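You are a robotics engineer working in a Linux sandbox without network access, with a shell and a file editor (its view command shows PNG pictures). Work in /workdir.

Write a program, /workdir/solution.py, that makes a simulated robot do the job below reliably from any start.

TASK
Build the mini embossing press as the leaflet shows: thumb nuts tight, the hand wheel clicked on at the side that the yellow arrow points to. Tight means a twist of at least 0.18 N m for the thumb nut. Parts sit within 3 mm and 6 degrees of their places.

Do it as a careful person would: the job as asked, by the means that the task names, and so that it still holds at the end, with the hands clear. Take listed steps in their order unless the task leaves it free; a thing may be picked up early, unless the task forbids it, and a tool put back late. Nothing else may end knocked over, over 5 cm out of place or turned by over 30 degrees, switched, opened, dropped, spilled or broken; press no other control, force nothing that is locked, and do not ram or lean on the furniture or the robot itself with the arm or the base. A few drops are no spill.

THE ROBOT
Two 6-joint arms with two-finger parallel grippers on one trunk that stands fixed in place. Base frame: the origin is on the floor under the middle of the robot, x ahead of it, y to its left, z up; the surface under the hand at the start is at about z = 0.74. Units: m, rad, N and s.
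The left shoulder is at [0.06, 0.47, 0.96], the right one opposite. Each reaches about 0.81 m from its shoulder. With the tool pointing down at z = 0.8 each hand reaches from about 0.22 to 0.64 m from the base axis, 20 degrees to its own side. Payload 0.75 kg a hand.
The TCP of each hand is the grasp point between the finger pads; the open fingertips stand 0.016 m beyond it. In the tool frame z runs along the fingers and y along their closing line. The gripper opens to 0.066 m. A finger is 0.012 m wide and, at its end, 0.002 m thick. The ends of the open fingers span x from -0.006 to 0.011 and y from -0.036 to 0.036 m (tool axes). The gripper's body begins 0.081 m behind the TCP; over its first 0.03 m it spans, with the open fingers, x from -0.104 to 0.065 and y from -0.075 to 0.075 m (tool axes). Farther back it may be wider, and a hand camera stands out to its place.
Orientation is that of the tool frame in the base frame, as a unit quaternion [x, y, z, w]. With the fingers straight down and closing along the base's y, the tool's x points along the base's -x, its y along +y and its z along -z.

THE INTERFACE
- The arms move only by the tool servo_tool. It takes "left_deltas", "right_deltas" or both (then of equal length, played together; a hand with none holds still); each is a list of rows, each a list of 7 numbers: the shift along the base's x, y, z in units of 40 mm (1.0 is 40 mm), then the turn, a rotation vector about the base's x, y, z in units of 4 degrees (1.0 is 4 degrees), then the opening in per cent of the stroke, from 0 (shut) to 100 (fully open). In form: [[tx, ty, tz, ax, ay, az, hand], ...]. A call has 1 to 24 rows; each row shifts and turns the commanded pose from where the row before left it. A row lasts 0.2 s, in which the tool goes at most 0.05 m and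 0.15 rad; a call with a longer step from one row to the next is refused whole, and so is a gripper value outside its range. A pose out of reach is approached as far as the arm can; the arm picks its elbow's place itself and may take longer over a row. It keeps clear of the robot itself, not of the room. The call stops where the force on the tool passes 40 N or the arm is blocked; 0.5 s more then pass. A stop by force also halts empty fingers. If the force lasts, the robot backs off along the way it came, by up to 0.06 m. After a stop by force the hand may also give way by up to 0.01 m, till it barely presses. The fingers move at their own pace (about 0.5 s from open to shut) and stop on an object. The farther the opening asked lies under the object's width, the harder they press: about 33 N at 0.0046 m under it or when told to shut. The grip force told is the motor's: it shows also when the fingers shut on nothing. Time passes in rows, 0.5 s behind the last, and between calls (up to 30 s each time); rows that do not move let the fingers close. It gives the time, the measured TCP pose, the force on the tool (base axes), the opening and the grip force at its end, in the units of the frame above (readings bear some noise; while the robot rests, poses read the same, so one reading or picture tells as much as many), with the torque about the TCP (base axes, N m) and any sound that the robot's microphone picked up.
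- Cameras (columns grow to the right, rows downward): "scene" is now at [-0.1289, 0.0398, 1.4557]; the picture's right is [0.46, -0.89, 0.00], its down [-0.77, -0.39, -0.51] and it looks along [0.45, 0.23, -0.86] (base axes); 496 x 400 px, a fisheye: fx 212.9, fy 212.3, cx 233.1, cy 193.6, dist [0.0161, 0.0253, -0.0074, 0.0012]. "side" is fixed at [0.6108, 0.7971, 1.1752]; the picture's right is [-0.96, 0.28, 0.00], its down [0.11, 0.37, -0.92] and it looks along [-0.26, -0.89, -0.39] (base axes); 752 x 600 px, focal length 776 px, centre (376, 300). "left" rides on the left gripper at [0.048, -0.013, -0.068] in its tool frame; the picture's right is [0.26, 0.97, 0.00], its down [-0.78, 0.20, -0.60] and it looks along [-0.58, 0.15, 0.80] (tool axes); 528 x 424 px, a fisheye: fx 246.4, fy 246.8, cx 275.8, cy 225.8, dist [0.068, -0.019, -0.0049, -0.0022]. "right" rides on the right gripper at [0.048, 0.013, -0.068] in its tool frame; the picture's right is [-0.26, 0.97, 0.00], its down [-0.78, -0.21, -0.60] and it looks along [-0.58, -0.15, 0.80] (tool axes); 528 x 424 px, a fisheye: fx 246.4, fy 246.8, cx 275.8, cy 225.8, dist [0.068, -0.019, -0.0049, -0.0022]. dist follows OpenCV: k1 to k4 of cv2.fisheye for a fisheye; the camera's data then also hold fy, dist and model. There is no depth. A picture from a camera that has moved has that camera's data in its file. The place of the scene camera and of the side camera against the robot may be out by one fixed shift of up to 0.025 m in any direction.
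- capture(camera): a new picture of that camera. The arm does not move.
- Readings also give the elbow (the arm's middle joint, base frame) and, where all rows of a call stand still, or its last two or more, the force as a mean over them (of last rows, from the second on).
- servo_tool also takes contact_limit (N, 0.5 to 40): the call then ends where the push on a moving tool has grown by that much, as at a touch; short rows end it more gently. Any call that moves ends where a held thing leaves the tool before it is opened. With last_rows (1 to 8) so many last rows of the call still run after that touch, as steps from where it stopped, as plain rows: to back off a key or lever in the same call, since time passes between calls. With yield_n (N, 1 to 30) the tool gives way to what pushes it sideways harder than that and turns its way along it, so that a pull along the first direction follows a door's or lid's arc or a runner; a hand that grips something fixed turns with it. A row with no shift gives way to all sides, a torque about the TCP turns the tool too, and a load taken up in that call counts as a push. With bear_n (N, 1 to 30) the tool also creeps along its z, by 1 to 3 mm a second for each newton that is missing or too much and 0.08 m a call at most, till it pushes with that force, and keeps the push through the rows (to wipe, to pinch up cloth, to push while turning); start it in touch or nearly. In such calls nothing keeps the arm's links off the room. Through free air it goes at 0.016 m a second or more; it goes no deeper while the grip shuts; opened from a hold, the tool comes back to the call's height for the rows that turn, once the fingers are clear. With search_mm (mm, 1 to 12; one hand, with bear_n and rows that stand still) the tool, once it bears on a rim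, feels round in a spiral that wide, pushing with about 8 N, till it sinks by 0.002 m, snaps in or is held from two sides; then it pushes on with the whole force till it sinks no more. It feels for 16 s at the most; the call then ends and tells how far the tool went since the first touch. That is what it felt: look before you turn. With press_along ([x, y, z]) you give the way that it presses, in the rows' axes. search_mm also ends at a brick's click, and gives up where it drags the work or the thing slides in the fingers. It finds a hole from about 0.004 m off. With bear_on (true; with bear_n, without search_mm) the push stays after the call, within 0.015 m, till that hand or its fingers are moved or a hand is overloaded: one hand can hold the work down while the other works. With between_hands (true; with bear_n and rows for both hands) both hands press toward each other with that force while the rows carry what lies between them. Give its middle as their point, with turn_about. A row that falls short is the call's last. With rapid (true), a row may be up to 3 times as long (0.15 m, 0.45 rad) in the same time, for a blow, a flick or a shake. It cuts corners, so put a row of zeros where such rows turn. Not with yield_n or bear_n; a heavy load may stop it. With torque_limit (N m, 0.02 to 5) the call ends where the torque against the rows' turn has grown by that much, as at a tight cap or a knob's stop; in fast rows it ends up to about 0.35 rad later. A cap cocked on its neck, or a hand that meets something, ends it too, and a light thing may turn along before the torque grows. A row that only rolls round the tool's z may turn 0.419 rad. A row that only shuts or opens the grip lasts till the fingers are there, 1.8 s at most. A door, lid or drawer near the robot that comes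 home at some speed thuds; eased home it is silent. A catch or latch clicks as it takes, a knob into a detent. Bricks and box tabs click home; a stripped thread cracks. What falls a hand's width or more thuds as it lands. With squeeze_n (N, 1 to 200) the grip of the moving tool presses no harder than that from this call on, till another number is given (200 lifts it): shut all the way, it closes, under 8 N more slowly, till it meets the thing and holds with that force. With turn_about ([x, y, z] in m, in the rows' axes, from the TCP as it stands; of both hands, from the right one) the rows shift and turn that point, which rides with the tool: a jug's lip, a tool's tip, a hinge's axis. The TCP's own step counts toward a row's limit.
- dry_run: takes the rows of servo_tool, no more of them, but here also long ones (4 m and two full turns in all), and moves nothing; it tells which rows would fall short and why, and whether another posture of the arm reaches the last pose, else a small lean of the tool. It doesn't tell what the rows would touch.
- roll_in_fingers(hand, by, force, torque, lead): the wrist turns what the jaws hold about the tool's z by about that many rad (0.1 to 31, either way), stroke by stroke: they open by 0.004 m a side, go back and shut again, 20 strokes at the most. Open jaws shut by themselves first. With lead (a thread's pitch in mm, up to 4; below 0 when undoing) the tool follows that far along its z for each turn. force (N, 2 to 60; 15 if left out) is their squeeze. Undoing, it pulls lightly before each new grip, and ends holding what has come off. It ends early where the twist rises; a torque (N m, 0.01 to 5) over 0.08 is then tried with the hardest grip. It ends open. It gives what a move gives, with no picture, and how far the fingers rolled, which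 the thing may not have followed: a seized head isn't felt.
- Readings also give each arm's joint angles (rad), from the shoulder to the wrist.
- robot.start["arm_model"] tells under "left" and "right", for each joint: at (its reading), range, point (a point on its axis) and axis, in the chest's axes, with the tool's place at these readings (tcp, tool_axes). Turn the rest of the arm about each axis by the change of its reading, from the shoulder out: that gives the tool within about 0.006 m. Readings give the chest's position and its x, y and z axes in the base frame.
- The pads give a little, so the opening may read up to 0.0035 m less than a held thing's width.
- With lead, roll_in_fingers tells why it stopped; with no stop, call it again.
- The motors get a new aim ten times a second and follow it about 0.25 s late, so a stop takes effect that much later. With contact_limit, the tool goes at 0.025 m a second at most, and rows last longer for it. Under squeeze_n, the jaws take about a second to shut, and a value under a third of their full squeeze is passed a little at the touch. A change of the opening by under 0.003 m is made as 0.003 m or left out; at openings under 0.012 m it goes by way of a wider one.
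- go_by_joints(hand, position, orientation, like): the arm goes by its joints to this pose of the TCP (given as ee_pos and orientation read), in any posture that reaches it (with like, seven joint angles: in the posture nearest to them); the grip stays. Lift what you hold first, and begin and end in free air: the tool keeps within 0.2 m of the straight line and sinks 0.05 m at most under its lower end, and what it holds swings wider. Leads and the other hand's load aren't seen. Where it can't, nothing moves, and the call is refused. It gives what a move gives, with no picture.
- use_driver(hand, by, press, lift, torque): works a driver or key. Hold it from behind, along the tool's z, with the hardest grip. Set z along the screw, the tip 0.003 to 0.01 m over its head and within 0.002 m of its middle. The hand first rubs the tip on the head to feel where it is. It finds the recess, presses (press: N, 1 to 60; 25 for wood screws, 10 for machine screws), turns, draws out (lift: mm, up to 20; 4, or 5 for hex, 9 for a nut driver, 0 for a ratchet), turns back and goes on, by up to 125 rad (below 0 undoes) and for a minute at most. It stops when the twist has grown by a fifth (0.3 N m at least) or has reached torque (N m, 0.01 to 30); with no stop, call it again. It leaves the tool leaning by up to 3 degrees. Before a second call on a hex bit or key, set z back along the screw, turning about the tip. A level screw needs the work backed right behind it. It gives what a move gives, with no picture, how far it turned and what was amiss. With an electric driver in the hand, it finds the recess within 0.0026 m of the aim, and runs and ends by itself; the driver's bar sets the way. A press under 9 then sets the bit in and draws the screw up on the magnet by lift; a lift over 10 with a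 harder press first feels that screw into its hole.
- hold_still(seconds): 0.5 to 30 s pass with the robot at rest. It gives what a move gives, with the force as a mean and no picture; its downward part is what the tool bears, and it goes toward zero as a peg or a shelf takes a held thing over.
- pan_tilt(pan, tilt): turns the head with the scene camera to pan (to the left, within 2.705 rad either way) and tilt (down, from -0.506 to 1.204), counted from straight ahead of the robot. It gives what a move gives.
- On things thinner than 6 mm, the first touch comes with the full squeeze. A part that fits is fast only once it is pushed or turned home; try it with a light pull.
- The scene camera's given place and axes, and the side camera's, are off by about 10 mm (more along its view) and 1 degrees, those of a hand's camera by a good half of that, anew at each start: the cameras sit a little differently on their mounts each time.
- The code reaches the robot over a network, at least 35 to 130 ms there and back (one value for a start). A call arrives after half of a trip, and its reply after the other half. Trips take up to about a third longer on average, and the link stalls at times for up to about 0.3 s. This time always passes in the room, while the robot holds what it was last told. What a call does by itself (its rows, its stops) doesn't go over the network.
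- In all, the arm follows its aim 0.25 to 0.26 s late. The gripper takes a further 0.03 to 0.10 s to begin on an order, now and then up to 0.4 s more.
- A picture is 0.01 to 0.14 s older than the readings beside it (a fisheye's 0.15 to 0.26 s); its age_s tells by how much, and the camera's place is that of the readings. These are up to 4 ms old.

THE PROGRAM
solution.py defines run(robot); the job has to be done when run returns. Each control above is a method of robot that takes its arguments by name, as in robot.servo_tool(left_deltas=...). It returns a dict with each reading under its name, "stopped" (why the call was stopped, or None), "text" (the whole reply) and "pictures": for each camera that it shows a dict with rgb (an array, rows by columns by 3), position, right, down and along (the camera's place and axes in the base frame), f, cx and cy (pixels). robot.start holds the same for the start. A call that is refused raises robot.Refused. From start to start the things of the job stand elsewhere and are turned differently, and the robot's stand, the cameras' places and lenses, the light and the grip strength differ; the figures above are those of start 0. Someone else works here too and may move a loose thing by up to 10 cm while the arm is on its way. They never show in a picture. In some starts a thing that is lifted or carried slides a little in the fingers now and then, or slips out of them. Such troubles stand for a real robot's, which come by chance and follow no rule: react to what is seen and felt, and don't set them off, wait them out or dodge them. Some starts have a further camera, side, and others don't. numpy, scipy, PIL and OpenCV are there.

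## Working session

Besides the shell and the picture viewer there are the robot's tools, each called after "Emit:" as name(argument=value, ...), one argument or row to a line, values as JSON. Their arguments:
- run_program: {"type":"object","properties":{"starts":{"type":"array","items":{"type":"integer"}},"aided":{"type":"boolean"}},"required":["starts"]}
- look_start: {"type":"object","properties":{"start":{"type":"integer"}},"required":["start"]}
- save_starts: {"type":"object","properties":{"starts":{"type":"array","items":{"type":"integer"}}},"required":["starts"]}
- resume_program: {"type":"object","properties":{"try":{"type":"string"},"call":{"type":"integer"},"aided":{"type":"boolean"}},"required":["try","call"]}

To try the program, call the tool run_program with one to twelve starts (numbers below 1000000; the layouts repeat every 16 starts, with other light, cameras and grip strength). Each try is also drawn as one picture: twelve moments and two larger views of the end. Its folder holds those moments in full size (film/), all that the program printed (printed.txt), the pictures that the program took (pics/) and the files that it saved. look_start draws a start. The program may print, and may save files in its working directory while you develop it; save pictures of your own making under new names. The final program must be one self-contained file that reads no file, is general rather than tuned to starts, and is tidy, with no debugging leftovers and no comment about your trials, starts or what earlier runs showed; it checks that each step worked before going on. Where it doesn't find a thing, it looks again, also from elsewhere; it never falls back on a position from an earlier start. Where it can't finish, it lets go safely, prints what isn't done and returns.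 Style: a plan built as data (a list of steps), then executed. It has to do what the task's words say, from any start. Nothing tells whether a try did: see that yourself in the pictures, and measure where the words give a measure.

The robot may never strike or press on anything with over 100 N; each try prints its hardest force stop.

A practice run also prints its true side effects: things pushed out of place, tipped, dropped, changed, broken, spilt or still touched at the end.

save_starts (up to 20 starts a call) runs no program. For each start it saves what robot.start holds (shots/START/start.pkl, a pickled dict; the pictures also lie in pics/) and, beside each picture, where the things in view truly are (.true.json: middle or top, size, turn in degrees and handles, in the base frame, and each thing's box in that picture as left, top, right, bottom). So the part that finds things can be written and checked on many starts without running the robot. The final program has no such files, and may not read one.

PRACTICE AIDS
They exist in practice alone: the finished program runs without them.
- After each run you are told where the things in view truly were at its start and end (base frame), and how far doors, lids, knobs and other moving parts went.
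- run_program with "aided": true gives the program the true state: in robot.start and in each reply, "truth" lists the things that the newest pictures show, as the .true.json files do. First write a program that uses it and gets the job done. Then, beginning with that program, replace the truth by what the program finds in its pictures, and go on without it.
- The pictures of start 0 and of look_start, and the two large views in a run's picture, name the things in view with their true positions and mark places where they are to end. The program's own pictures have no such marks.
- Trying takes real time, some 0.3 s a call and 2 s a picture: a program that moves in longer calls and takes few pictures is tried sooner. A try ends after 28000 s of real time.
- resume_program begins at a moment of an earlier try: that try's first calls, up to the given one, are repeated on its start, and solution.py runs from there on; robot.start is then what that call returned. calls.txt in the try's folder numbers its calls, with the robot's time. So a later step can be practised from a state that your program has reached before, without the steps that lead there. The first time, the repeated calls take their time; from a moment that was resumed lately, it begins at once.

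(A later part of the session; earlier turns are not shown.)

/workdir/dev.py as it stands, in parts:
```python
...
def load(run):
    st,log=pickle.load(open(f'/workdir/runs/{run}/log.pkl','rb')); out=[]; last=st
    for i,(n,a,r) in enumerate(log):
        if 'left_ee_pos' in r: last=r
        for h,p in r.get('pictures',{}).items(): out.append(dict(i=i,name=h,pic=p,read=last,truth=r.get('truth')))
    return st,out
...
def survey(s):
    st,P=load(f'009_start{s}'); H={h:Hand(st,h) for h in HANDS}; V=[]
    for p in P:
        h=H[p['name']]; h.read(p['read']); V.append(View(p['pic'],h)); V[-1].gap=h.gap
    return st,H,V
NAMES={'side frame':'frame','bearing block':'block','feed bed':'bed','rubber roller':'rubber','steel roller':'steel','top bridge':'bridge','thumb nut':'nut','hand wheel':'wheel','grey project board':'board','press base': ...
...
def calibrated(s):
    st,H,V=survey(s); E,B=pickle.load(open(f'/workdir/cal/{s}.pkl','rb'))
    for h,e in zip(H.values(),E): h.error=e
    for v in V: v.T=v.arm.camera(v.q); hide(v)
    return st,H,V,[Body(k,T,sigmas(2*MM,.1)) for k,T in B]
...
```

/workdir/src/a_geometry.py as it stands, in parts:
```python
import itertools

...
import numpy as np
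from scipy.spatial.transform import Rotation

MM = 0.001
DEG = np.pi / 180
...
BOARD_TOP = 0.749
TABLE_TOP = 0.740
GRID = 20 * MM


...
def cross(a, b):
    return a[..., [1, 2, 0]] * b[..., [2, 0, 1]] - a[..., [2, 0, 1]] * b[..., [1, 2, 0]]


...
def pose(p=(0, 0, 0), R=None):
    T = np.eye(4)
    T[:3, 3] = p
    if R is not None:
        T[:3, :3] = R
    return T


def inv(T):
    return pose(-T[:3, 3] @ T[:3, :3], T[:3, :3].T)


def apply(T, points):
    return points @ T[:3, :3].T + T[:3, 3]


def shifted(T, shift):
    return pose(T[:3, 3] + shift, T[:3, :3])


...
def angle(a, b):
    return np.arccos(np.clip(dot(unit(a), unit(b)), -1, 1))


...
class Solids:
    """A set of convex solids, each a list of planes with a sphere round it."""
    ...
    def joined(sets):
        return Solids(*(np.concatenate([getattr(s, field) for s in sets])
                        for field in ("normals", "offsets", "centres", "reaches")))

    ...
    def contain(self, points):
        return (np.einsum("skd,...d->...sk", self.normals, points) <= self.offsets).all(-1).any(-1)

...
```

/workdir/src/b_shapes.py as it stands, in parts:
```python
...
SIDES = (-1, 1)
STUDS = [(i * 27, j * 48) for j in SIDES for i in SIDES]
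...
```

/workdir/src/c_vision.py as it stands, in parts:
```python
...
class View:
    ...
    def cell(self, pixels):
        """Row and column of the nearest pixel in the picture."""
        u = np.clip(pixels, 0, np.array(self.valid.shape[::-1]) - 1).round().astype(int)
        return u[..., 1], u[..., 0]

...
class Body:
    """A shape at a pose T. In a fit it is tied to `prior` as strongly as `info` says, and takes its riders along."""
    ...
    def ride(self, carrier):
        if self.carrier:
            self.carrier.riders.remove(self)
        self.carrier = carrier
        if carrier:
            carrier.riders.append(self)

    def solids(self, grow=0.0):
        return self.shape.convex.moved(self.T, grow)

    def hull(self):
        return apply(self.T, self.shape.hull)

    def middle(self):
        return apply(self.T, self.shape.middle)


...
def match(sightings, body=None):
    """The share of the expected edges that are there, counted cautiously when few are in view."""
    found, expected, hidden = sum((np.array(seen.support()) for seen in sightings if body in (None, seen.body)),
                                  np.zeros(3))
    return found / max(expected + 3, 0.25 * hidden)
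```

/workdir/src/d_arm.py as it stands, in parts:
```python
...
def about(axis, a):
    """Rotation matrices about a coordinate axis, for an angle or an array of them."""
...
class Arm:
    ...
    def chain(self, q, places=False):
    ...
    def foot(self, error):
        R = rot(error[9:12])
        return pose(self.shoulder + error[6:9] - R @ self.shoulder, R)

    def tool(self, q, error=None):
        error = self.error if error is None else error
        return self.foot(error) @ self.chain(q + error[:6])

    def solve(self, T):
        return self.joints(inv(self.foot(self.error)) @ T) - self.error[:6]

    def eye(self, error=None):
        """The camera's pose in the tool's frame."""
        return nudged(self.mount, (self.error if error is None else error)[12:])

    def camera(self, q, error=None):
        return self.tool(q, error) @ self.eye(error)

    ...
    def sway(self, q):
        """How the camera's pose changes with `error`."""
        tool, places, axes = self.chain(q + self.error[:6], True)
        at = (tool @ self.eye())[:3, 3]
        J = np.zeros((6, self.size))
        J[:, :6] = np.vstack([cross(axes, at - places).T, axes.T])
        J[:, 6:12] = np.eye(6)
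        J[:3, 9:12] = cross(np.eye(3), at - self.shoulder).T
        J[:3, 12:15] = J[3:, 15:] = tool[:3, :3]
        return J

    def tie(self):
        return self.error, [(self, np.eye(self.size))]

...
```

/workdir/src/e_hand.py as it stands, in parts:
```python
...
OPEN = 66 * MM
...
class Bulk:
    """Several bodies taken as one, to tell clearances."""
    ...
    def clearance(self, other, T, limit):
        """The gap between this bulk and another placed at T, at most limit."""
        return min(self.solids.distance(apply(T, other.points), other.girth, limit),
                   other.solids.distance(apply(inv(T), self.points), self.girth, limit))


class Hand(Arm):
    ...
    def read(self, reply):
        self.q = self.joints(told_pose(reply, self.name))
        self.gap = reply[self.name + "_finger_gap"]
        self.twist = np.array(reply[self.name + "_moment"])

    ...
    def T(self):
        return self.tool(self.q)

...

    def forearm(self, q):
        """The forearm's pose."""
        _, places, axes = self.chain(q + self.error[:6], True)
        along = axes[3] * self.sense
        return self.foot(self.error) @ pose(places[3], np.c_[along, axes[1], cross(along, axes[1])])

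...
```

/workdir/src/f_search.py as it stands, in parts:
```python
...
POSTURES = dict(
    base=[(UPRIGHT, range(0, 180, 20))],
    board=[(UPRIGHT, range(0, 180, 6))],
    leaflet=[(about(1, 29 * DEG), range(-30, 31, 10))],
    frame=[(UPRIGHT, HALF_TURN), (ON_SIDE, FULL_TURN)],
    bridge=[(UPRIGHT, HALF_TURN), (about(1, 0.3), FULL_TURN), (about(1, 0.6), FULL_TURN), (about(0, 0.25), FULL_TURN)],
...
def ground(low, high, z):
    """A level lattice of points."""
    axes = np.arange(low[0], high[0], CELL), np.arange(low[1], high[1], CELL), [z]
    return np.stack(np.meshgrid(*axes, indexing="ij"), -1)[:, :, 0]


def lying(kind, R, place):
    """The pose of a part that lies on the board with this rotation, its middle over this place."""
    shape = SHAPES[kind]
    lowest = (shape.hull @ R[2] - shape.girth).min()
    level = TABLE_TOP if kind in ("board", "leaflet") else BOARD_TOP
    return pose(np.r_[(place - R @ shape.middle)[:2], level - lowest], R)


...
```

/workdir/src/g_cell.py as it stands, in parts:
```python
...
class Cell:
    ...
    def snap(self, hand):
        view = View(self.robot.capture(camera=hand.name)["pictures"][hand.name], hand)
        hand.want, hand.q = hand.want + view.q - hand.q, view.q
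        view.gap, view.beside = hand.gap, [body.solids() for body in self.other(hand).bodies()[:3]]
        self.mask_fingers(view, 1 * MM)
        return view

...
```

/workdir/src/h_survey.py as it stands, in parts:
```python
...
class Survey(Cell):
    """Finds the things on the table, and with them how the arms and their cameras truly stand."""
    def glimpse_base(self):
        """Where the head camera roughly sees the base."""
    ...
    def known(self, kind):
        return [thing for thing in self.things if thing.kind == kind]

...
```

View /workdir/runs/010_start0/film.png

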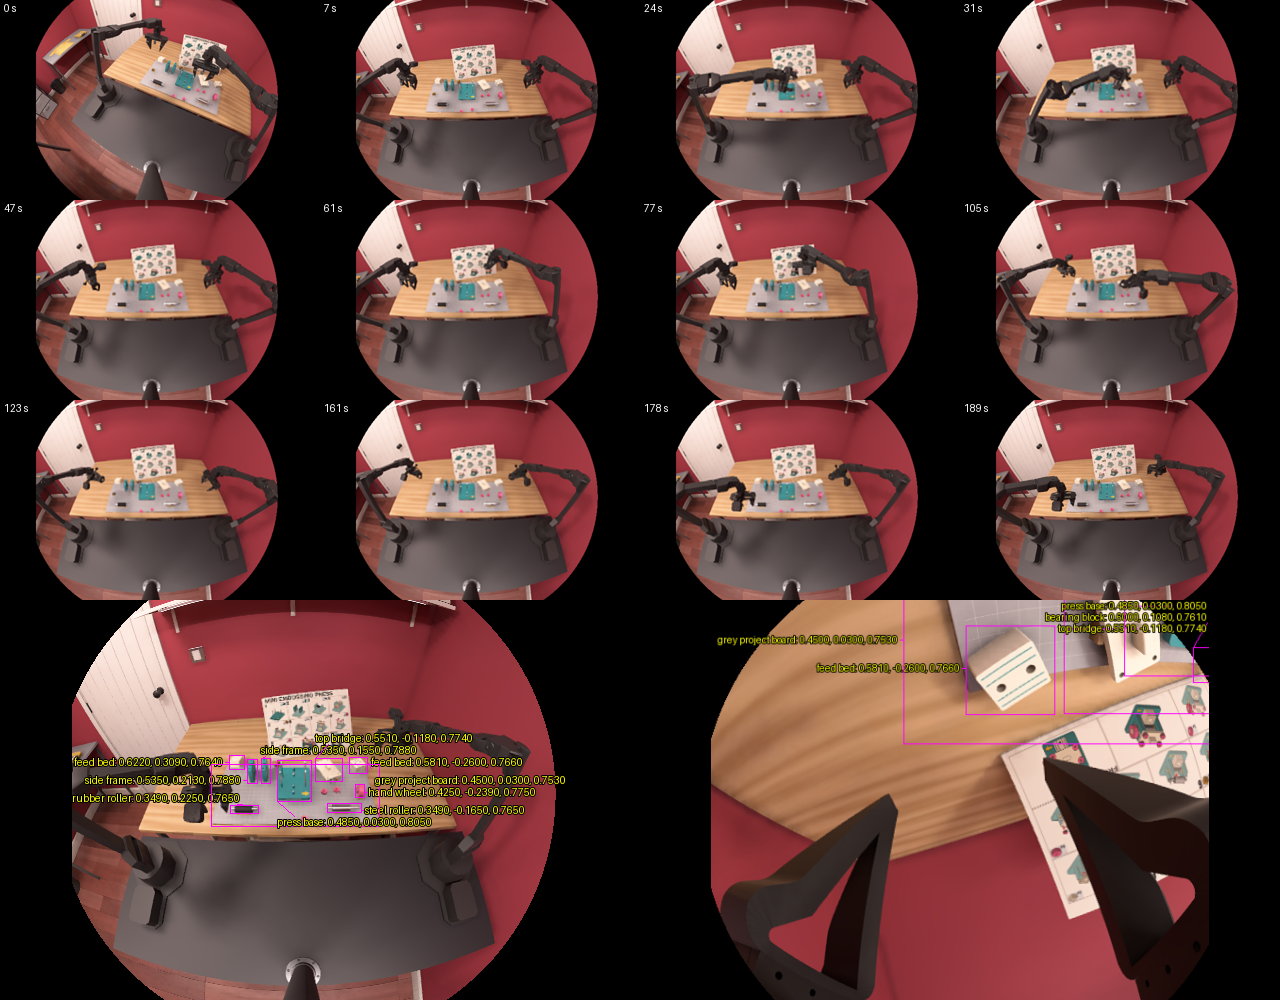

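```bash
cd /workdir; python - <<'E'
import re
p='src/d_arm.py'; s=open(p).read()
old=s[s.index('        tool, places, axes = self.chain(q + self.error[:6], True)\n        at ='):s.index('    def tie(self):')]
new='''        foot = self.foot(self.error)
        _, places, axes = self.chain(q + self.error[:6], True)
        places, axes, at = apply(foot, places), axes @ foot[:3, :3].T, self.camera(q)[:3, 3]
        J = np.zeros((6, self.size))
        J[:, :6] = np.vstack([cross(axes, at - places).T, axes.T])
        J[:, 6:12] = np.eye(6)
        J[:3, 9:12] = cross(np.eye(3), at - places[0]).T
        J[:3, 12:15] = J[3:, 15:] = self.tool(q)[:3, :3]
        return J

'''
s=s.replace(old,new); open(p,'w').write(s)
p='src/a_geometry.py'; s=open(p).read(); s=s.replace("GRID = 20 * MM\n",""); open(p,'w').write(s)
E
cat > t26.py <<'E'
from dev import *
class Rob: pass
class Replay(Survey):
    def __init__(s,run):
        st,log=pickle.load(open(f'runs/{run}/log.pkl','rb')); r=Rob(); r.start=st; super().__init__(r); s.pics=[]; last=st
        for n,a,rep in log:
            if 'left_ee_pos' in rep: last=rep
            if n=='capture': s.pics.append((a['camera'],rep,last))
        r.capture=s.cap; r.pan_tilt=lambda **k:s.pics[0][2]
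    def cap(s,camera):
        c,rep,last=s.pics.pop(0); assert c==camera; return rep
    def park(s,h): pass
    def tour(s,hand,postures):
        out=[]
        while s.pics and s.pics[0][0]==hand.name and len(out)<len(postures):
            for h in s.hands: h.read(s.pics[0][2])
            out.append(s.snap(hand))
        return out
    def cover(s,*a):
        out=[]
        while s.pics: out+=s.tour([h for h in s.hands if h.name==s.pics[0][0]][0],[0]*99)
        return out
    def adjust(s,v,b,r):
        o=super().adjust(v,b,r)
        if VERB: print(len(v),len(b),r,s.hands[0].error[6:9]/MM,s.hands[0].error[9:12]/DEG,round(match(o),2))
        return o
def compare(s,B):
    tr=[]
    for f in glob.glob(f'shots/{s%16}/pics/*.true.json'):
        j=json.load(open(f)); tr+= j if isinstance(j,list) else j.get('things',[])
    out=[]
    for b in B:
        c=[t for t in tr if NAMES.get(t['name'])==b.kind]
        if not c: continue
        t=min(c,key=lambda t:np.linalg.norm(np.array(t['centre'])-b.middle()))
        out.append(f"{b.kind}{((b.middle()-t['centre'])/MM).round().astype(int)}")
    print('; '.join(out))
if __name__=='__main__':
  VERB=1
  for s in map(int,sys.argv[1:]):
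    c=Replay(f'010_start{s}'); print('glimpse',c.glimpse_base()); c=Replay(f'010_start{s}'); t=time.time(); V=c.survey(); print(s,time.time()-t); compare(s,c.things)
E
(OMP_NUM_THREADS=1 python t26.py 0 2 > o1.txt 2>&1 &) ; OMP_NUM_THREADS=1 python t26.py 11 15 > o2.txt 2>&1; sleep 15; cat o1.txt o2.txt
```

```text
glimpse [0.52 0.05 0.76]
14 1 [4] [ 1.2  -2.54  4.39] [-0.01 -0.02 -0.42] 0.9
14 1 [4] [ 1.82 -4.26  2.81] [ 0.04  0.   -0.2 ] 0.9
14 1 [4] [ 1.94 -3.85 -0.09] [ 0.23  0.01 -0.28] 0.9
14 1 [8, 5, 3, 2] [ 1.58 -3.39 -0.17] [ 0.24 -0.03 -0.28] 0.91
28 2 [6, 4, 2] [ 1.52 -2.33  1.54] [ 0.37 -0.37 -0.3 ] 0.82
28 17 [4, 3, 2, 2] [6.04 0.77 3.57] [ 0.23 -0.34 -0.82] 0.89
0 56.61398696899414
board[ 5  0 -9]; base[ 5 -1  1]; frame[6 0 0]; frame[6 0 0]; bed[ 3 -1  1]; bed[ 7 -1  1]; bridge[ 4 -1 -6]; wheel[3 0 0]; nut[4 0 1]; nut[4 0 1]; nut[4 1 1]; nut[5 1 1]; block[ 6 -1  0]; block[7 0 1]; rubber[6 1 0]; steel[4 0 0]
glimpse [ 0.52 -0.04  0.76]
13 1 [4] [ 1.39 -0.49  2.52] [-0.    0.01 -0.41] 0.91
13 1 [4] [ 1.22 -0.64  4.07] [ 0.    0.06 -0.3 ] 0.91
13 1 [4] [ 1.69 -0.16  5.1 ] [-0.11  0.28  0.25] 0.91
14 1 [8, 5, 3, 2] [1.82 0.38 4.35] [-0.12  0.25  0.31] 0.93
20 2 [6, 4, 2] [1.1  1.49 4.02] [0.06 0.25 0.36] 0.87
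20 17 [4, 3, 2, 2] [-3.3  -4.16  2.4 ] [0.09 0.27 0.92] 0.9
2 48.06567931175232
board[ 0 -1 -9]; base[0 0 1]; frame[-3  1  0]; frame[-2  1  0]; bed[4 0 1]; bed[-4  1  1]; bridge[ 3  3 -5]; wheel[ 3 -1  0]; nut[ 2 -1  1]; nut[-2 -2  1]; nut[ 2 -1  1]; nut[ 0 -3  1]; block[-1 -2  0]; block[-4  0  0]; rubber[-3 -2  0]; steel[ 2 -1  0]
glimpse [ 0.46 -0.1   0.76]
13 1 [4] [-0.6  -1.09  2.43] [-0.   -0.02 -0.53] 0.92
13 1 [4] [-0.2  -0.87  1.55] [ 0.06 -0.11 -0.34] 0.92
13 1 [4] [-0.05 -0.86  2.88] [ 0.3  -0.34 -0.25] 0.92
14 1 [8, 5, 3, 2] [-0.09 -0.84  2.64] [ 0.29 -0.34 -0.28] 0.91
19 2 [6, 4, 2] [-0.21 -0.38  2.56] [ 0.49 -0.22 -0.31] 0.87
19 16 [4, 3, 2, 2] [-1.72 -1.7   1.86] [ 0.31 -0.32 -0.1 ] 0.89
19 16 [4, 3, 2, 2] [-2.34 -2.01  1.87] [ 0.32 -0.32 -0.04] 0.89
19 16 [4, 3, 2, 2] [-2.14 -1.79  1.86] [ 0.31 -0.32 -0.06] 0.89
11 57.472389221191406
board[ 3  2 -9]; base[4 2 1]; frame[3 2 0]; frame[2 3 0]; bed[6 3 1]; bed[1 3 1]; bridge[ 5  2 -5]; wheel[5 1 0]; nut[5 2 2]; nut[3 1 1]; nut[5 2 3]; nut[4 0 0]; block[2 2 1]; block[1 3 1]; rubber[2 1 0]
glimpse [ 0.5  -0.11  0.76]
12 1 [4] [-2.73 -2.81 -0.77] [ 0.01 -0.01 -0.34] 0.91
12 1 [4] [-2.56 -3.3  -1.43] [ 0.01 -0.05 -0.8 ] 0.91
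12 1 [4] [-2.32 -1.97 -0.34] [ 0.17 -0.19 -1.1 ] 0.91
14 1 [8, 5, 3, 2] [-2.51 -1.76 -0.45] [ 0.16 -0.21 -1.13] 0.91
25 2 [6, 4, 2] [-3.5  -0.35  1.97] [ 0.31 -0.16 -1.2 ] 0.86
25 17 [4, 3, 2, 2] [-3.1  -2.34  2.04] [ 0.28 -0.1  -1.06] 0.86
15 51.04434299468994
board[-3 -2 -9]; base[-3 -2  1]; frame[-2 -2  0]; frame[-2 -2  0]; bed[-4 -3  0]; bed[-2 -2  1]; bridge[-6 -2 -5]; wheel[-4 -2  0]; nut[-4 -2  3]; nut[-4 -2  2]; nut[-3 -1  2]; nut[-4 -1  1]; block[-2 -1  1]; block[-4 -2  1]; rubber[-2 -1  0]; steel[-4 -1  0]
```

```bash
cd /workdir; cat > src/i_grips.py <<'E'
# ---------------------------------------------------------------- ways to hold the parts

PAD_MIDDLE = 3.5 * MM


def turns(axis, count, flip=None):
    """Poses turned evenly about an axis, and each of them also turned over about `flip`."""
    poses = [pose(R=R) for R in about(axis, np.arange(count) * 2 * np.pi / count)]
    return np.array(poses + [T @ pose(R=about(flip, np.pi)) for T in poses if flip is not None])


class Grips:
    """The ways to pinch one kind of part. Each site gives the point between the pads, the axis
    along which they close, the width there, how far beyond the TCP that point is held (all in mm)
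    and a cost. The fingers may come from all round that axis."""

    def __init__(self, symmetries, *sites):
        self.symmetries = symmetries
        rows = []
        for centre, axis, width, depth, cost in sites:
            across, first = np.roll(np.eye(3), -axis, 0)[:2]
            for side, ahead in itertools.product(SIDES, about(axis, np.arange(0, 360, 6) * DEG) @ first):
                R = np.c_[cross(side * across, ahead), side * across, ahead]
                rows.append((pose(np.array(centre) * MM - R @ [PAD_MIDDLE, 0, depth * MM], R), width * MM, cost))
        self.tools, self.widths, self.costs = (np.array(column) for column in zip(*rows))

    def nearest(self, T, like):
        """Of the poses in which the part looks as it does at T, the one nearest to `like`."""
        twins = T @ self.symmetries
        return twins[np.einsum("sij,ij->s", twins[:, :3, :3], like[:3, :3]).argmax()]


GRIPS = dict(
    frame=Grips(turns(2, 2), ((19, 0, 62), 1, 18.2, 8, 0), ((21, 0, 69), 1, 18.2, 10, 0.1),
                ((21.7, 0, 73), 0, 30.5, 11, 0.8), ((21.7, 2, 45), 0, 30.5, 11, 0.8), ((21.7, -2, 45), 0, 30.5, 11, 0.8)),
    bed=Grips(turns(2, 2), ((0, 0, 25), 1, 52, 8, 0), ((12, 0, 26), 1, 52, 9, 0.1), ((20, 0, 28), 1, 52, 10, 0.2),
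              ((0, 0, 28), 0, 58, 10, 0.3), ((0, 10, 29), 0, 58, 10, 0.4), ((0, 17, 29), 0, 58, 10, 0.5),
              ((0, 0, 18), 2, 35.7, 8, 0.3)),
    block=Grips(turns(2, 2, 1), ((0, 0, 2), 1, 23.9, 10, 0), ((0, 0, 0), 1, 23.9, 11, 0.05), ((0, 0, 0), 2, 24.5, 11, 0.1)),
    rubber=Grips(turns(1, 36, 2), ((0, 0, 0), 0, 32, 8, 0), ((0, 12, 0), 0, 32, 8, 0.15), ((0, 22, 0), 0, 32, 8, 0.4)),
    steel=Grips(turns(1, 36), ((0, -1, 0), 0, 32, 6, 0)),
    bridge=Grips(turns(2, 2), ((0, 0, 20), 0, 13.2, 10, 0), ((0, 0, 21), 1, 29.8, 10, 0.1)),
    nut=Grips(turns(2, 36, 0), ((0, 0, 2.5), 0, 25.4, 10, 0), ((0, 0, 0), 0, 25.4, 12, 0.1)),
    wheel=Grips(turns(1, 24), ((0, -18, 0), 0, 53.4, 9, 0), ((0, -18, 18), 1, 19.9, 9, 0.2)),
)
PLAYS = np.array([8, 5.5, 3.5]) * MM
BACK_OFF = 45 * MM
HOP_COST = 0.8


class Spot:
    """One pose of a part, where it comes from or goes to by `lift`, with the cost of every way to
    hold it there: by hand, symmetry and grip. Clearances are checked only when a way is wanted."""

    def __init__(self, cell, part, T, lift=25 * MM * Z):
        self.cell, self.part, self.T, self.lift = cell, part, T, lift
        self.grips = GRIPS[part.kind]
        self.tools = T @ self.grips.symmetries[:, None] @ self.grips.tools
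        self.cost = np.full((2,) + self.tools.shape[:2], np.inf)
        self.openings, self.world = {}, None
        above = self.tools[..., 2, 2] < -0.2
        tools = self.tools[above]
        lifted = tools + pose(lift) - np.eye(4)
        for cost, hand in zip(self.cost, cell.hands):
            comfort = np.minimum(hand.comfort(hand.solve(tools)), hand.comfort(hand.solve(lifted)))
            strain = np.exp(-np.maximum(comfort, 0) / 0.12) + 0.3 * np.arccos(-tools[:, 2, 2].clip(-1, 1)) ** 2
            cost[above] = np.where(comfort > 0.03, strain, np.inf)
        self.cost += self.grips.costs / 2
        self.least = self.cost.min(1)

    def room(self, hand, tool, width):
        """The clearance of the gripper as it comes and goes, and the opening that gives most of it."""
        if self.world is None:
            others = [body for body in [self.cell.furniture] + self.cell.things if body is not self.part]
            self.world = Bulk(others), Bulk(others + [Body(self.part.kind, self.T)])

        def along(world, opening, way):
            gripper, gap = hand.bulk(opening), PLAYS[0]
            for share in (0, 0.15, 0.35, 0.6, 1):
                gap = gap if gap < MM else min(gap, world.clearance(gripper, shifted(tool, way * share), gap))
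            return gap

        best, widest = 0, None
        carrying = along(self.world[0], width, self.lift)
        for play in PLAYS:
            opening = min(width + 2 * play, OPEN)
            gap = best < min(play, carrying) and along(self.world[1], opening, -tool[:3, 2] * BACK_OFF)
            if gap > best:
                best, widest = gap, opening
        return min(best, carrying), widest

    def way(self, h, g):
        return h, self.cost[h, :, g].argmin(), g

    def checked(self, h, g):
        """Whether the cheapest way with this hand and grip has been checked. If not, check it now."""
        way = self.way(h, g)
        if way in self.openings:
            return True
        gap, self.openings[way] = self.room(self.cell.hands[h], self.tools[way[1:]], self.grips.widths[g])
        self.cost[way] += (2.5 * MM / gap) ** 2 if gap > 1.3 * MM else np.inf
        self.least[h, g] = self.cost[h, :, g].min()
        return False


class Hop:
    """One hand takes a part at one spot and puts it down at another."""

    def __init__(self, source, target, h, g):
        self.source, self.target = source, target
        self.hand, self.width = source.cell.hands[h], source.grips.widths[g]
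        self.take, self.leave = (inv(spot.T) @ spot.tools[spot.way(h, g)[1:]] for spot in (source, target))
        self.take_opening, self.leave_opening = (spot.openings[spot.way(h, g)] for spot in (source, target))


def cheapest_chain(stages, budget):
    """The cheapest hops through one spot of each stage, and their cost; none if that exceeds the budget."""
    while True:
        tables = [np.array([spot.least.ravel() for spot in stage]) for stage in stages]
        holding = [tables[0]]
        for table in tables[1:-1]:
            holding.append(table + (table + holding[-1].min(0)).min(1, keepdims=True) + HOP_COST)
        total = tables[-1] + holding[-1].min(0)
        if not total.min() < budget:
            return None, budget
        chain, to = [], total.min(1).argmin()
        for n in range(len(stages) - 2, -1, -1):
            since, way = np.unravel_index((holding[n] + tables[n + 1][to]).argmin(), holding[n].shape)
            chain.insert(0, (stages[n][since], stages[n + 1][to], *divmod(way, tables[0].shape[1] // 2)))
            to = since
        if all([spot.checked(h, g) for *spots, h, g in chain for spot in spots]):
            return [Hop(*hop) for hop in chain], total.min()


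def resting_spots(cell, part):
    """Free places on the board where the part can be set down to be taken afresh."""
    board, = cell.known("board")
    reach = np.linalg.norm((part.shape.hull - part.shape.middle)[:, :2], axis=1).max()
    places = apply(board.T, ground([-0.15 + reach, -0.32 + reach], [0.15 - reach, 0.32 - reach], 0)[::2, ::2].reshape(-1, 3))
    taken = np.concatenate([thing.hull() for thing in cell.things if thing not in (board, part)])
    free = cKDTree(taken[:, :2]).query(places[:, :2])[0] - reach
    free[Solids.joined([cell.base.solids()]).contain(places + 5 * MM * Z)] = 0
    far = np.max([np.linalg.norm(places - hand.shoulder, axis=1) for hand in cell.hands], 0)
    merit, spots = np.where(free > 12 * MM, np.minimum(free, 0.04) - 0.15 * far, -np.inf), []
    for _ in range(5):
        if np.isfinite(merit.max()):
            place = places[merit.argmax()]
            merit[np.linalg.norm(places - place, axis=1) < 0.08] = -np.inf
            spots += [Spot(cell, part, lying(part.kind, about(2, turn * DEG) @ R, place))
                      for R, angles in RESTS[part.kind] for turn in angles]
    return spots


RESTS = dict(POSTURES, bridge=POSTURES["bridge"][:1], nut=POSTURES["nut"][:1], wheel=POSTURES["wheel"][1:])


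def plan_hops(cell, parts, T, lift):
    """How best to bring one of these parts to the pose T: straight there, or by way of one or two rests."""
    best, cost = None, 9.0
    ends = {part: ([Spot(cell, part, part.T)], [Spot(cell, part, T, lift)]) for part in parts}
    rests = {}
    for stops, part in itertools.product(range(3), parts):
        if cost > stops * (HOP_COST + 0.4) + 0.6:
            if stops and part not in rests:
                rests[part] = resting_spots(cell, part)
            source, target = ends[part]
            if not stops or rests[part]:
                chain, cost = cheapest_chain([source] + [rests.get(part)] * stops + [target], cost)
                best = chain or best
    return best, cost
E
python - <<'E'
p='/workdir/src/a_geometry.py'; s=open(p).read()
s=s.replace("from scipy.spatial.transform import Rotation","from scipy.spatial import cKDTree\nfrom scipy.spatial.transform import Rotation"); open(p,'w').write(s)
p='/workdir/src/e_hand.py'; s=open(p).read()
s=s.replace('''    def forearm(self, q):
''','''    @functools.lru_cache(None)
    def bulk(self, gap):
        return Bulk(self.gripper(np.eye(4), gap))

    def forearm(self, q):
'''); open(p,'w').write(s)
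p='/workdir/src/a_geometry.py'; s=open(p).read()
s=s.replace("import itertools","import functools\nimport itertools"); open(p,'w').write(s)
E
cat > t27.py <<'E'
from dev import *
class Rob: pass
def cell_of(s):
    st,H,V,B=calibrated(s); r=Rob(); r.start=st; c=Survey.__new__(Survey); c.hands=list(H.values()); c.furniture=Body('furniture',np.eye(4)); c.things=B
    if not c.known('cradles'): c.things.append(Body('cradles',c.known('board')[0].T))
    c.base=c.known('base')[0]
    return c
SEATS=[('frame',(0,-48,0),95,0),('frame',(0,48,0),95,0),('rubber',(0,0,20),66.5,3),('bed',(49,0,0),16,10),('bed',(-49,0,0),16,3),('block',(0,-48,38.2),52,8),('block',(0,48,38.2),52,8),('steel',(0,0,56.4),30,0),('bridge',(0,0,80),19,0)]+[('nut',(x,y,102.6),0,0) for x,y in STUDS]+[('wheel',(0,-64,56.4),12,0)]
if __name__=='__main__':
  for s in map(int,sys.argv[1:]):
    c=cell_of(s); out=[]; t0=time.time()
    for kind,p,travel,drop in SEATS:
        up=c.base.T[:3,:3]@(-Y if kind=='wheel' else Z); T=c.base.T@pose(np.array(p)*MM); t=time.time()
        parts=[b for b in c.known(kind) if not b.carrier]
        if not parts: continue
        ch,cost=plan_hops(c,parts,shifted(T,up*drop*MM),up*(travel-drop+6)*MM)
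        tl=lambda U:int(angle(U[:3,2],-Z)/DEG)
        out.append(kind[:3]+':'+('NONE' if not ch else '+'.join(f"{h.hand.name[0]}{tl(h.source.T@h.take)}>{tl(h.target.T@h.leave)}" for h in ch)+f' {cost:.1f}')+(f' [{time.time()-t:.0f}s]' if time.time()-t>5 else ''))
        b=ch[0].source.part if ch else parts[0]; b.T=T; b.ride(c.base)
    print(s,c.base.T[:2,3],' | '.join(out),flush=True)
E
(OMP_NUM_THREADS=1 timeout 500 python t27.py 0 2 4 5 > o1.txt 2>&1 &) ; OMP_NUM_THREADS=1 timeout 500 python t27.py 7 11 14 15 > o2.txt 2>&1; sleep 20; cat o1.txt o2.txt
```

```text
0 [0.48 0.03] fra:l36>36 0.7 | fra:l12>12 0.4 | rub:NONE [70s] | bed:NONE [12s] | bed:r18>18 0.8 | blo:l29>30 1.6 | blo:NONE | ste:NONE | bri:r31>35 2.4 | nut:r9>12 0.8 [195s] | nut:r24>24 1.0 [106s] | nut:l2>0 0.8 [82s] | nut:r45>42 1.6 [18s] | whe:r7>16 0.4
```

```bash
cd /workdir; cat > t28.py <<'E'
from t27 import *
c=cell_of(0); h=c.hands[0]
def seat(kind,p):
    b=[b for b in c.known(kind) if not b.carrier][0]; b.T=c.base.T@pose(np.array(p)*MM); b.ride(c.base); return b
def detail(part,T,tool,gap):
    g=h.gripper(tool,gap); out=[]
    for o in [b for b in c.things if b is not part]+[Body(part.kind,T)]:
        for n,x in zip(('f','f','p'),g):
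            d=Bulk([o]).clearance(Bulk([x]),np.eye(4),.01)
            if d<.004: out.append(f'{o.kind}-{n} {d/MM:.1f}')
    return out
for kind,p,travel,drop in SEATS[:9]:
    part=[b for b in c.known(kind) if not b.carrier][0]
    T=c.base.T@pose((np.array(p)+Z*drop)*MM)
    if kind!='frame':
      for name,sp in (('src',Spot(c,part,part.T)),('dst',Spot(c,part,T,Z*(travel-drop+6)*MM))):
        G=GRIPS[kind]; idx=np.argwhere(sp.tools[...,2,2]<-0.995); t=time.time()
        rs=[sp.room(h,sp.tools[i,g],G.widths[g])[0] for i,g in idx[:40]]; dt=(time.time()-t)/max(1,len(rs))
        if not rs: continue
        i,g=idx[np.argmax(rs)] if max(rs)>0 else idx[0]
        print(kind,name,np.isfinite(sp.cost).sum(),f'{max(rs)/MM:.1f} {dt*1000:.0f}ms',detail(part,sp.T,sp.tools[i,g],G.widths[g]+7*MM))
    seat(kind,p)
E
OMP_NUM_THREADS=1 python t28.py
```

```text
rubber src 5858 -0.5 1ms ['cradles-f -0.7', 'cradles-f 1.4']
rubber dst 3194 5.0 9ms []
bed src 78 6.6 9ms ['bed-f 3.5', 'bed-f 3.5']
bed dst 275 6.7 10ms ['bed-f 3.5', 'bed-f 3.5']
bed src 233 7.0 14ms ['bed-f 3.5', 'bed-f 3.5']
bed dst 537 6.3 5ms ['bed-f 3.2', 'bed-f 3.2']
block src 222 7.2 12ms ['block-f 3.1', 'block-f 3.1']
block dst 320 2.5 12ms ['block-f 3.2', 'block-f 3.2']
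block src 0 7.3 12ms ['block-f 3.2', 'block-f 3.2']
block dst 192 2.5 12ms ['block-f 3.2', 'block-f 3.2']
steel src 906 -2.4 1ms ['cradles-f 0.1', 'cradles-f -1.1']
steel dst 620 8.0 11ms []
bridge src 24 5.0 17ms ['bridge-f 3.0', 'bridge-f 3.0']
bridge dst 146 5.0 16ms ['bridge-f 3.0', 'bridge-f 3.0']
```

```bash
cd /workdir; python - <<'E'
p='/workdir/src/i_grips.py'; s=open(p).read()
s=s.replace("((0, 0, 0), 2, 24.5, 11, 0.1)),","((0, 0, 0), 2, 24.5, 11, 0.1),\n                ((0, 10.5, 2), 0, 20.6, 10, 0.4)),")
s=s.replace("((0, 0, 0), 0, 32, 8, 0), ((0, 12, 0), 0, 32, 8, 0.15), ((0, 22, 0), 0, 32, 8, 0.4)","((0, 0, 0), 0, 32, 11, 0), ((0, 12, 0), 0, 32, 11, 0.15), ((0, 22, 0), 0, 32, 11, 0.4)")
s=s.replace("((0, -1, 0), 0, 32, 6, 0)","((0, -1, 0), 0, 32, 10.5, 0)")
a=s.index("        above = self.tools[..., 2, 2] < -0.2"); b=s.index("        tools = self.tools[above]")
s=s[:a]+"""        lowest = (self.tools[..., 2, :3] @ GRIPPER_CORNERS.T).min(-1) + self.tools[..., 2, 3] \\
            - np.abs(self.tools[..., 2, 1]) * self.grips.widths / 2
        above = (self.tools[..., 2, 2] < -0.2) & (lowest > min(BOARD_TOP, apply(T, part.shape.hull)[:, 2].min()) + MM)
"""+s[b:]
s=s.replace("HOP_COST = 0.8\n","HOP_COST = 0.8\nGRIPPER_CORNERS = np.array([(-1, 0, 16), (9.5, 0, 16), (-114, 0, -95), (62, 0, -72)]) * MM\n")
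a=s.index("    def way(self, h, g):"); b=s.index("def resting_spots")
s=s[:a]+'''    def way(self, h, g):
        """The cheapest way with this hand and grip that has room, if any has."""
        while True:
            way = h, self.cost[h, :, g].argmin(), g
            if np.isinf(self.cost[way]) or way in self.openings:
                return way
            gap, self.openings[way] = self.room(self.cell.hands[h], self.tools[way[1:]], self.grips.widths[g])
            self.cost[way] += (2.5 * MM / gap) ** 2 - 0.1 if gap > 1.3 * MM else np.inf
            self.least[h, g] = self.cost[h, :, g].min()
            if np.isfinite(self.cost[way]):
                return way


class Hop:
    """One hand takes a part at one spot and puts it down at another. `take` and `leave`
    are the tool's poses in the part's frame there, which differ by a symmetry at most."""

    def __init__(self, source, target, h, g):
        self.source, self.target = source, target
        self.hand, self.width = source.cell.hands[h], source.grips.widths[g]
        ways = [(spot, spot.way(h, g)) for spot in (source, target)]
        self.cost = sum(spot.cost[way] for spot, way in ways)
        self.take, self.leave = (inv(spot.T) @ spot.tools[way[1:]] for spot, way in ways)
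        self.take_opening, self.leave_opening = (spot.openings.get(way) for spot, way in ways)


def cheapest_chain(stages, budget):
    """Cheap hops through one spot of each stage, and their cost; none if that exceeds the budget."""
    best, patience = None, 30
    for _ in range(1500):
        tables = [np.array([spot.least.ravel() for spot in stage]) for stage in stages]
        holding = [tables[0]]
        for table in tables[1:-1]:
            holding.append(table + (table + holding[-1].min(0)).min(1, keepdims=True) + HOP_COST)
        total = tables[-1] + holding[-1].min(0)
        if not patience or total.min() > budget - 0.02:
            break
        chain, to = [], total.min(1).argmin()
        for n in range(len(stages) - 2, -1, -1):
            since, way = np.unravel_index((holding[n] + tables[n + 1][to]).argmin(), holding[n].shape)
            chain.insert(0, Hop(stages[n][since], stages[n + 1][to], *divmod(way, tables[0].shape[1] // 2)))
            to = since
        cost = sum(hop.cost + HOP_COST for hop in chain) - HOP_COST
        if cost < budget:
            best, budget = chain, cost
        patience -= cost < budget + 1.5
    return best, budget


'''+s[b:]
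open(p,'w').write(s)
E
(OMP_NUM_THREADS=1 timeout 500 python t27.py 0 2 4 5 > o1.txt 2>&1 &) ; OMP_NUM_THREADS=1 timeout 500 python t27.py 7 11 14 15 > o2.txt 2>&1; sleep 20; cat o1.txt o2.txt
```

```text
0 [0.48 0.03] fra:l36>36 0.5 | fra:l12>12 0.2 | rub:l3>20 1.6 | bed:NONE [7s] | bed:r18>18 0.6 | blo:l29>30 1.4 | blo:l24>24+l6>6 2.7 | ste:r1>40 2.2 | bri:r31>35 2.2 | nut:r16>18 0.6 | nut:r27>24 0.9 | nut:l8>6 0.9 | nut:r44>42 1.7 | whe:r7>16 0.2
2 [ 0.53 -0.07] fra:l30>30+r30>30 1.7 | fra:l48>48 0.8 | rub:NONE [5s] | bed:NONE | bed:r5>6 0.3 | blo:r18>18 1.0 | blo:l48>48 2.0 | ste:r0>20 0.9 | bri:r5>18 1.1 | nut:r8>6 0.4 | nut:r18>18 0.7 | nut:r22>24 1.5 | nut:l44>42 1.8 [50s] | whe:r6>16 0.2
4 [0.48 0.03] fra:l36>36 0.5 | fra:l12>12 0.2 | rub:l0>20 1.1 | bed:l24>24 3.8 [7s] | bed:r18>18 0.5 | blo:l32>30 1.3 | blo:NONE | ste:r1>40 2.3 | bri:r36>60 1.4 | nut:r18>18 0.5 | nut:r17>24 0.8 [9s] | nut:l1>6 0.6 | nut:l38>36 1.8 [6s] | whe:r13>11 0.3
7 [0.48 0.03] fra:l36>36 0.5 | fra:l12>12 0.2 | rub:l3>20 1.6 | bed:l23>24 3.8 [8s] | bed:r24>24 0.7 | blo:l31>30 1.4 | blo:l40>48 2.1 | ste:r1>40 2.2 | bri:r28>66 1.3 | nut:r21>17 0.8 [5s] | nut:r26>24 1.5 [9s] | nut:l8>6 0.9 | nut:l14>12 1.6 | whe:r9>16 0.3
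11 [ 0.44 -0.12] fra:r24>24 0.4 | fra:l48>48 0.8 | rub:r2>0 1.1 | bed:r5>5 0.4 | bed:l0>0+r12>12 1.1 | blo:r24>24 1.3 | blo:l6>6+r6>6 1.9 | ste:r1>0 0.6 | bri:r0>0 0.4 | nut:r3>0 0.3 | nut:r4>6 0.3 | nut:r2>6 0.3 | nut:r3>6 0.3 | whe:r7>16 0.3
14 [0.48 0.08] fra:l24>24 0.3 | fra:l6>6 0.2 | rub:l1>10 0.7 | bed:l20>18 1.7 | bed:r22>30+l6>6 2.0 | blo:l19>18 1.1 | blo:NONE | ste:r7>50 3.7 | bri:NONE | nut:l12>12 0.6 | nut:l32>30 1.0 | nut:l4>0 0.7 | nut:r7>6+l6>6 2.2 | whe:r12>19 0.3
15 [ 0.48 -0.12] fra:r30>30 0.6 | fra:l60>60 1.5 | rub:r6>6 2.2 [18s] | bed:r6>6 0.7 | bed:l7>6+r6>6 1.2 | blo:r1>0 0.9 | blo:l6>6+r12>12 1.9 | ste:r1>10 2.1 | bri:r16>36 1.2 | nut:r3>6 0.4 | nut:r2>5 0.5 | nut:r3>6 1.0 | nut:r41>48 1.2 | whe:r7>15 0.3
```

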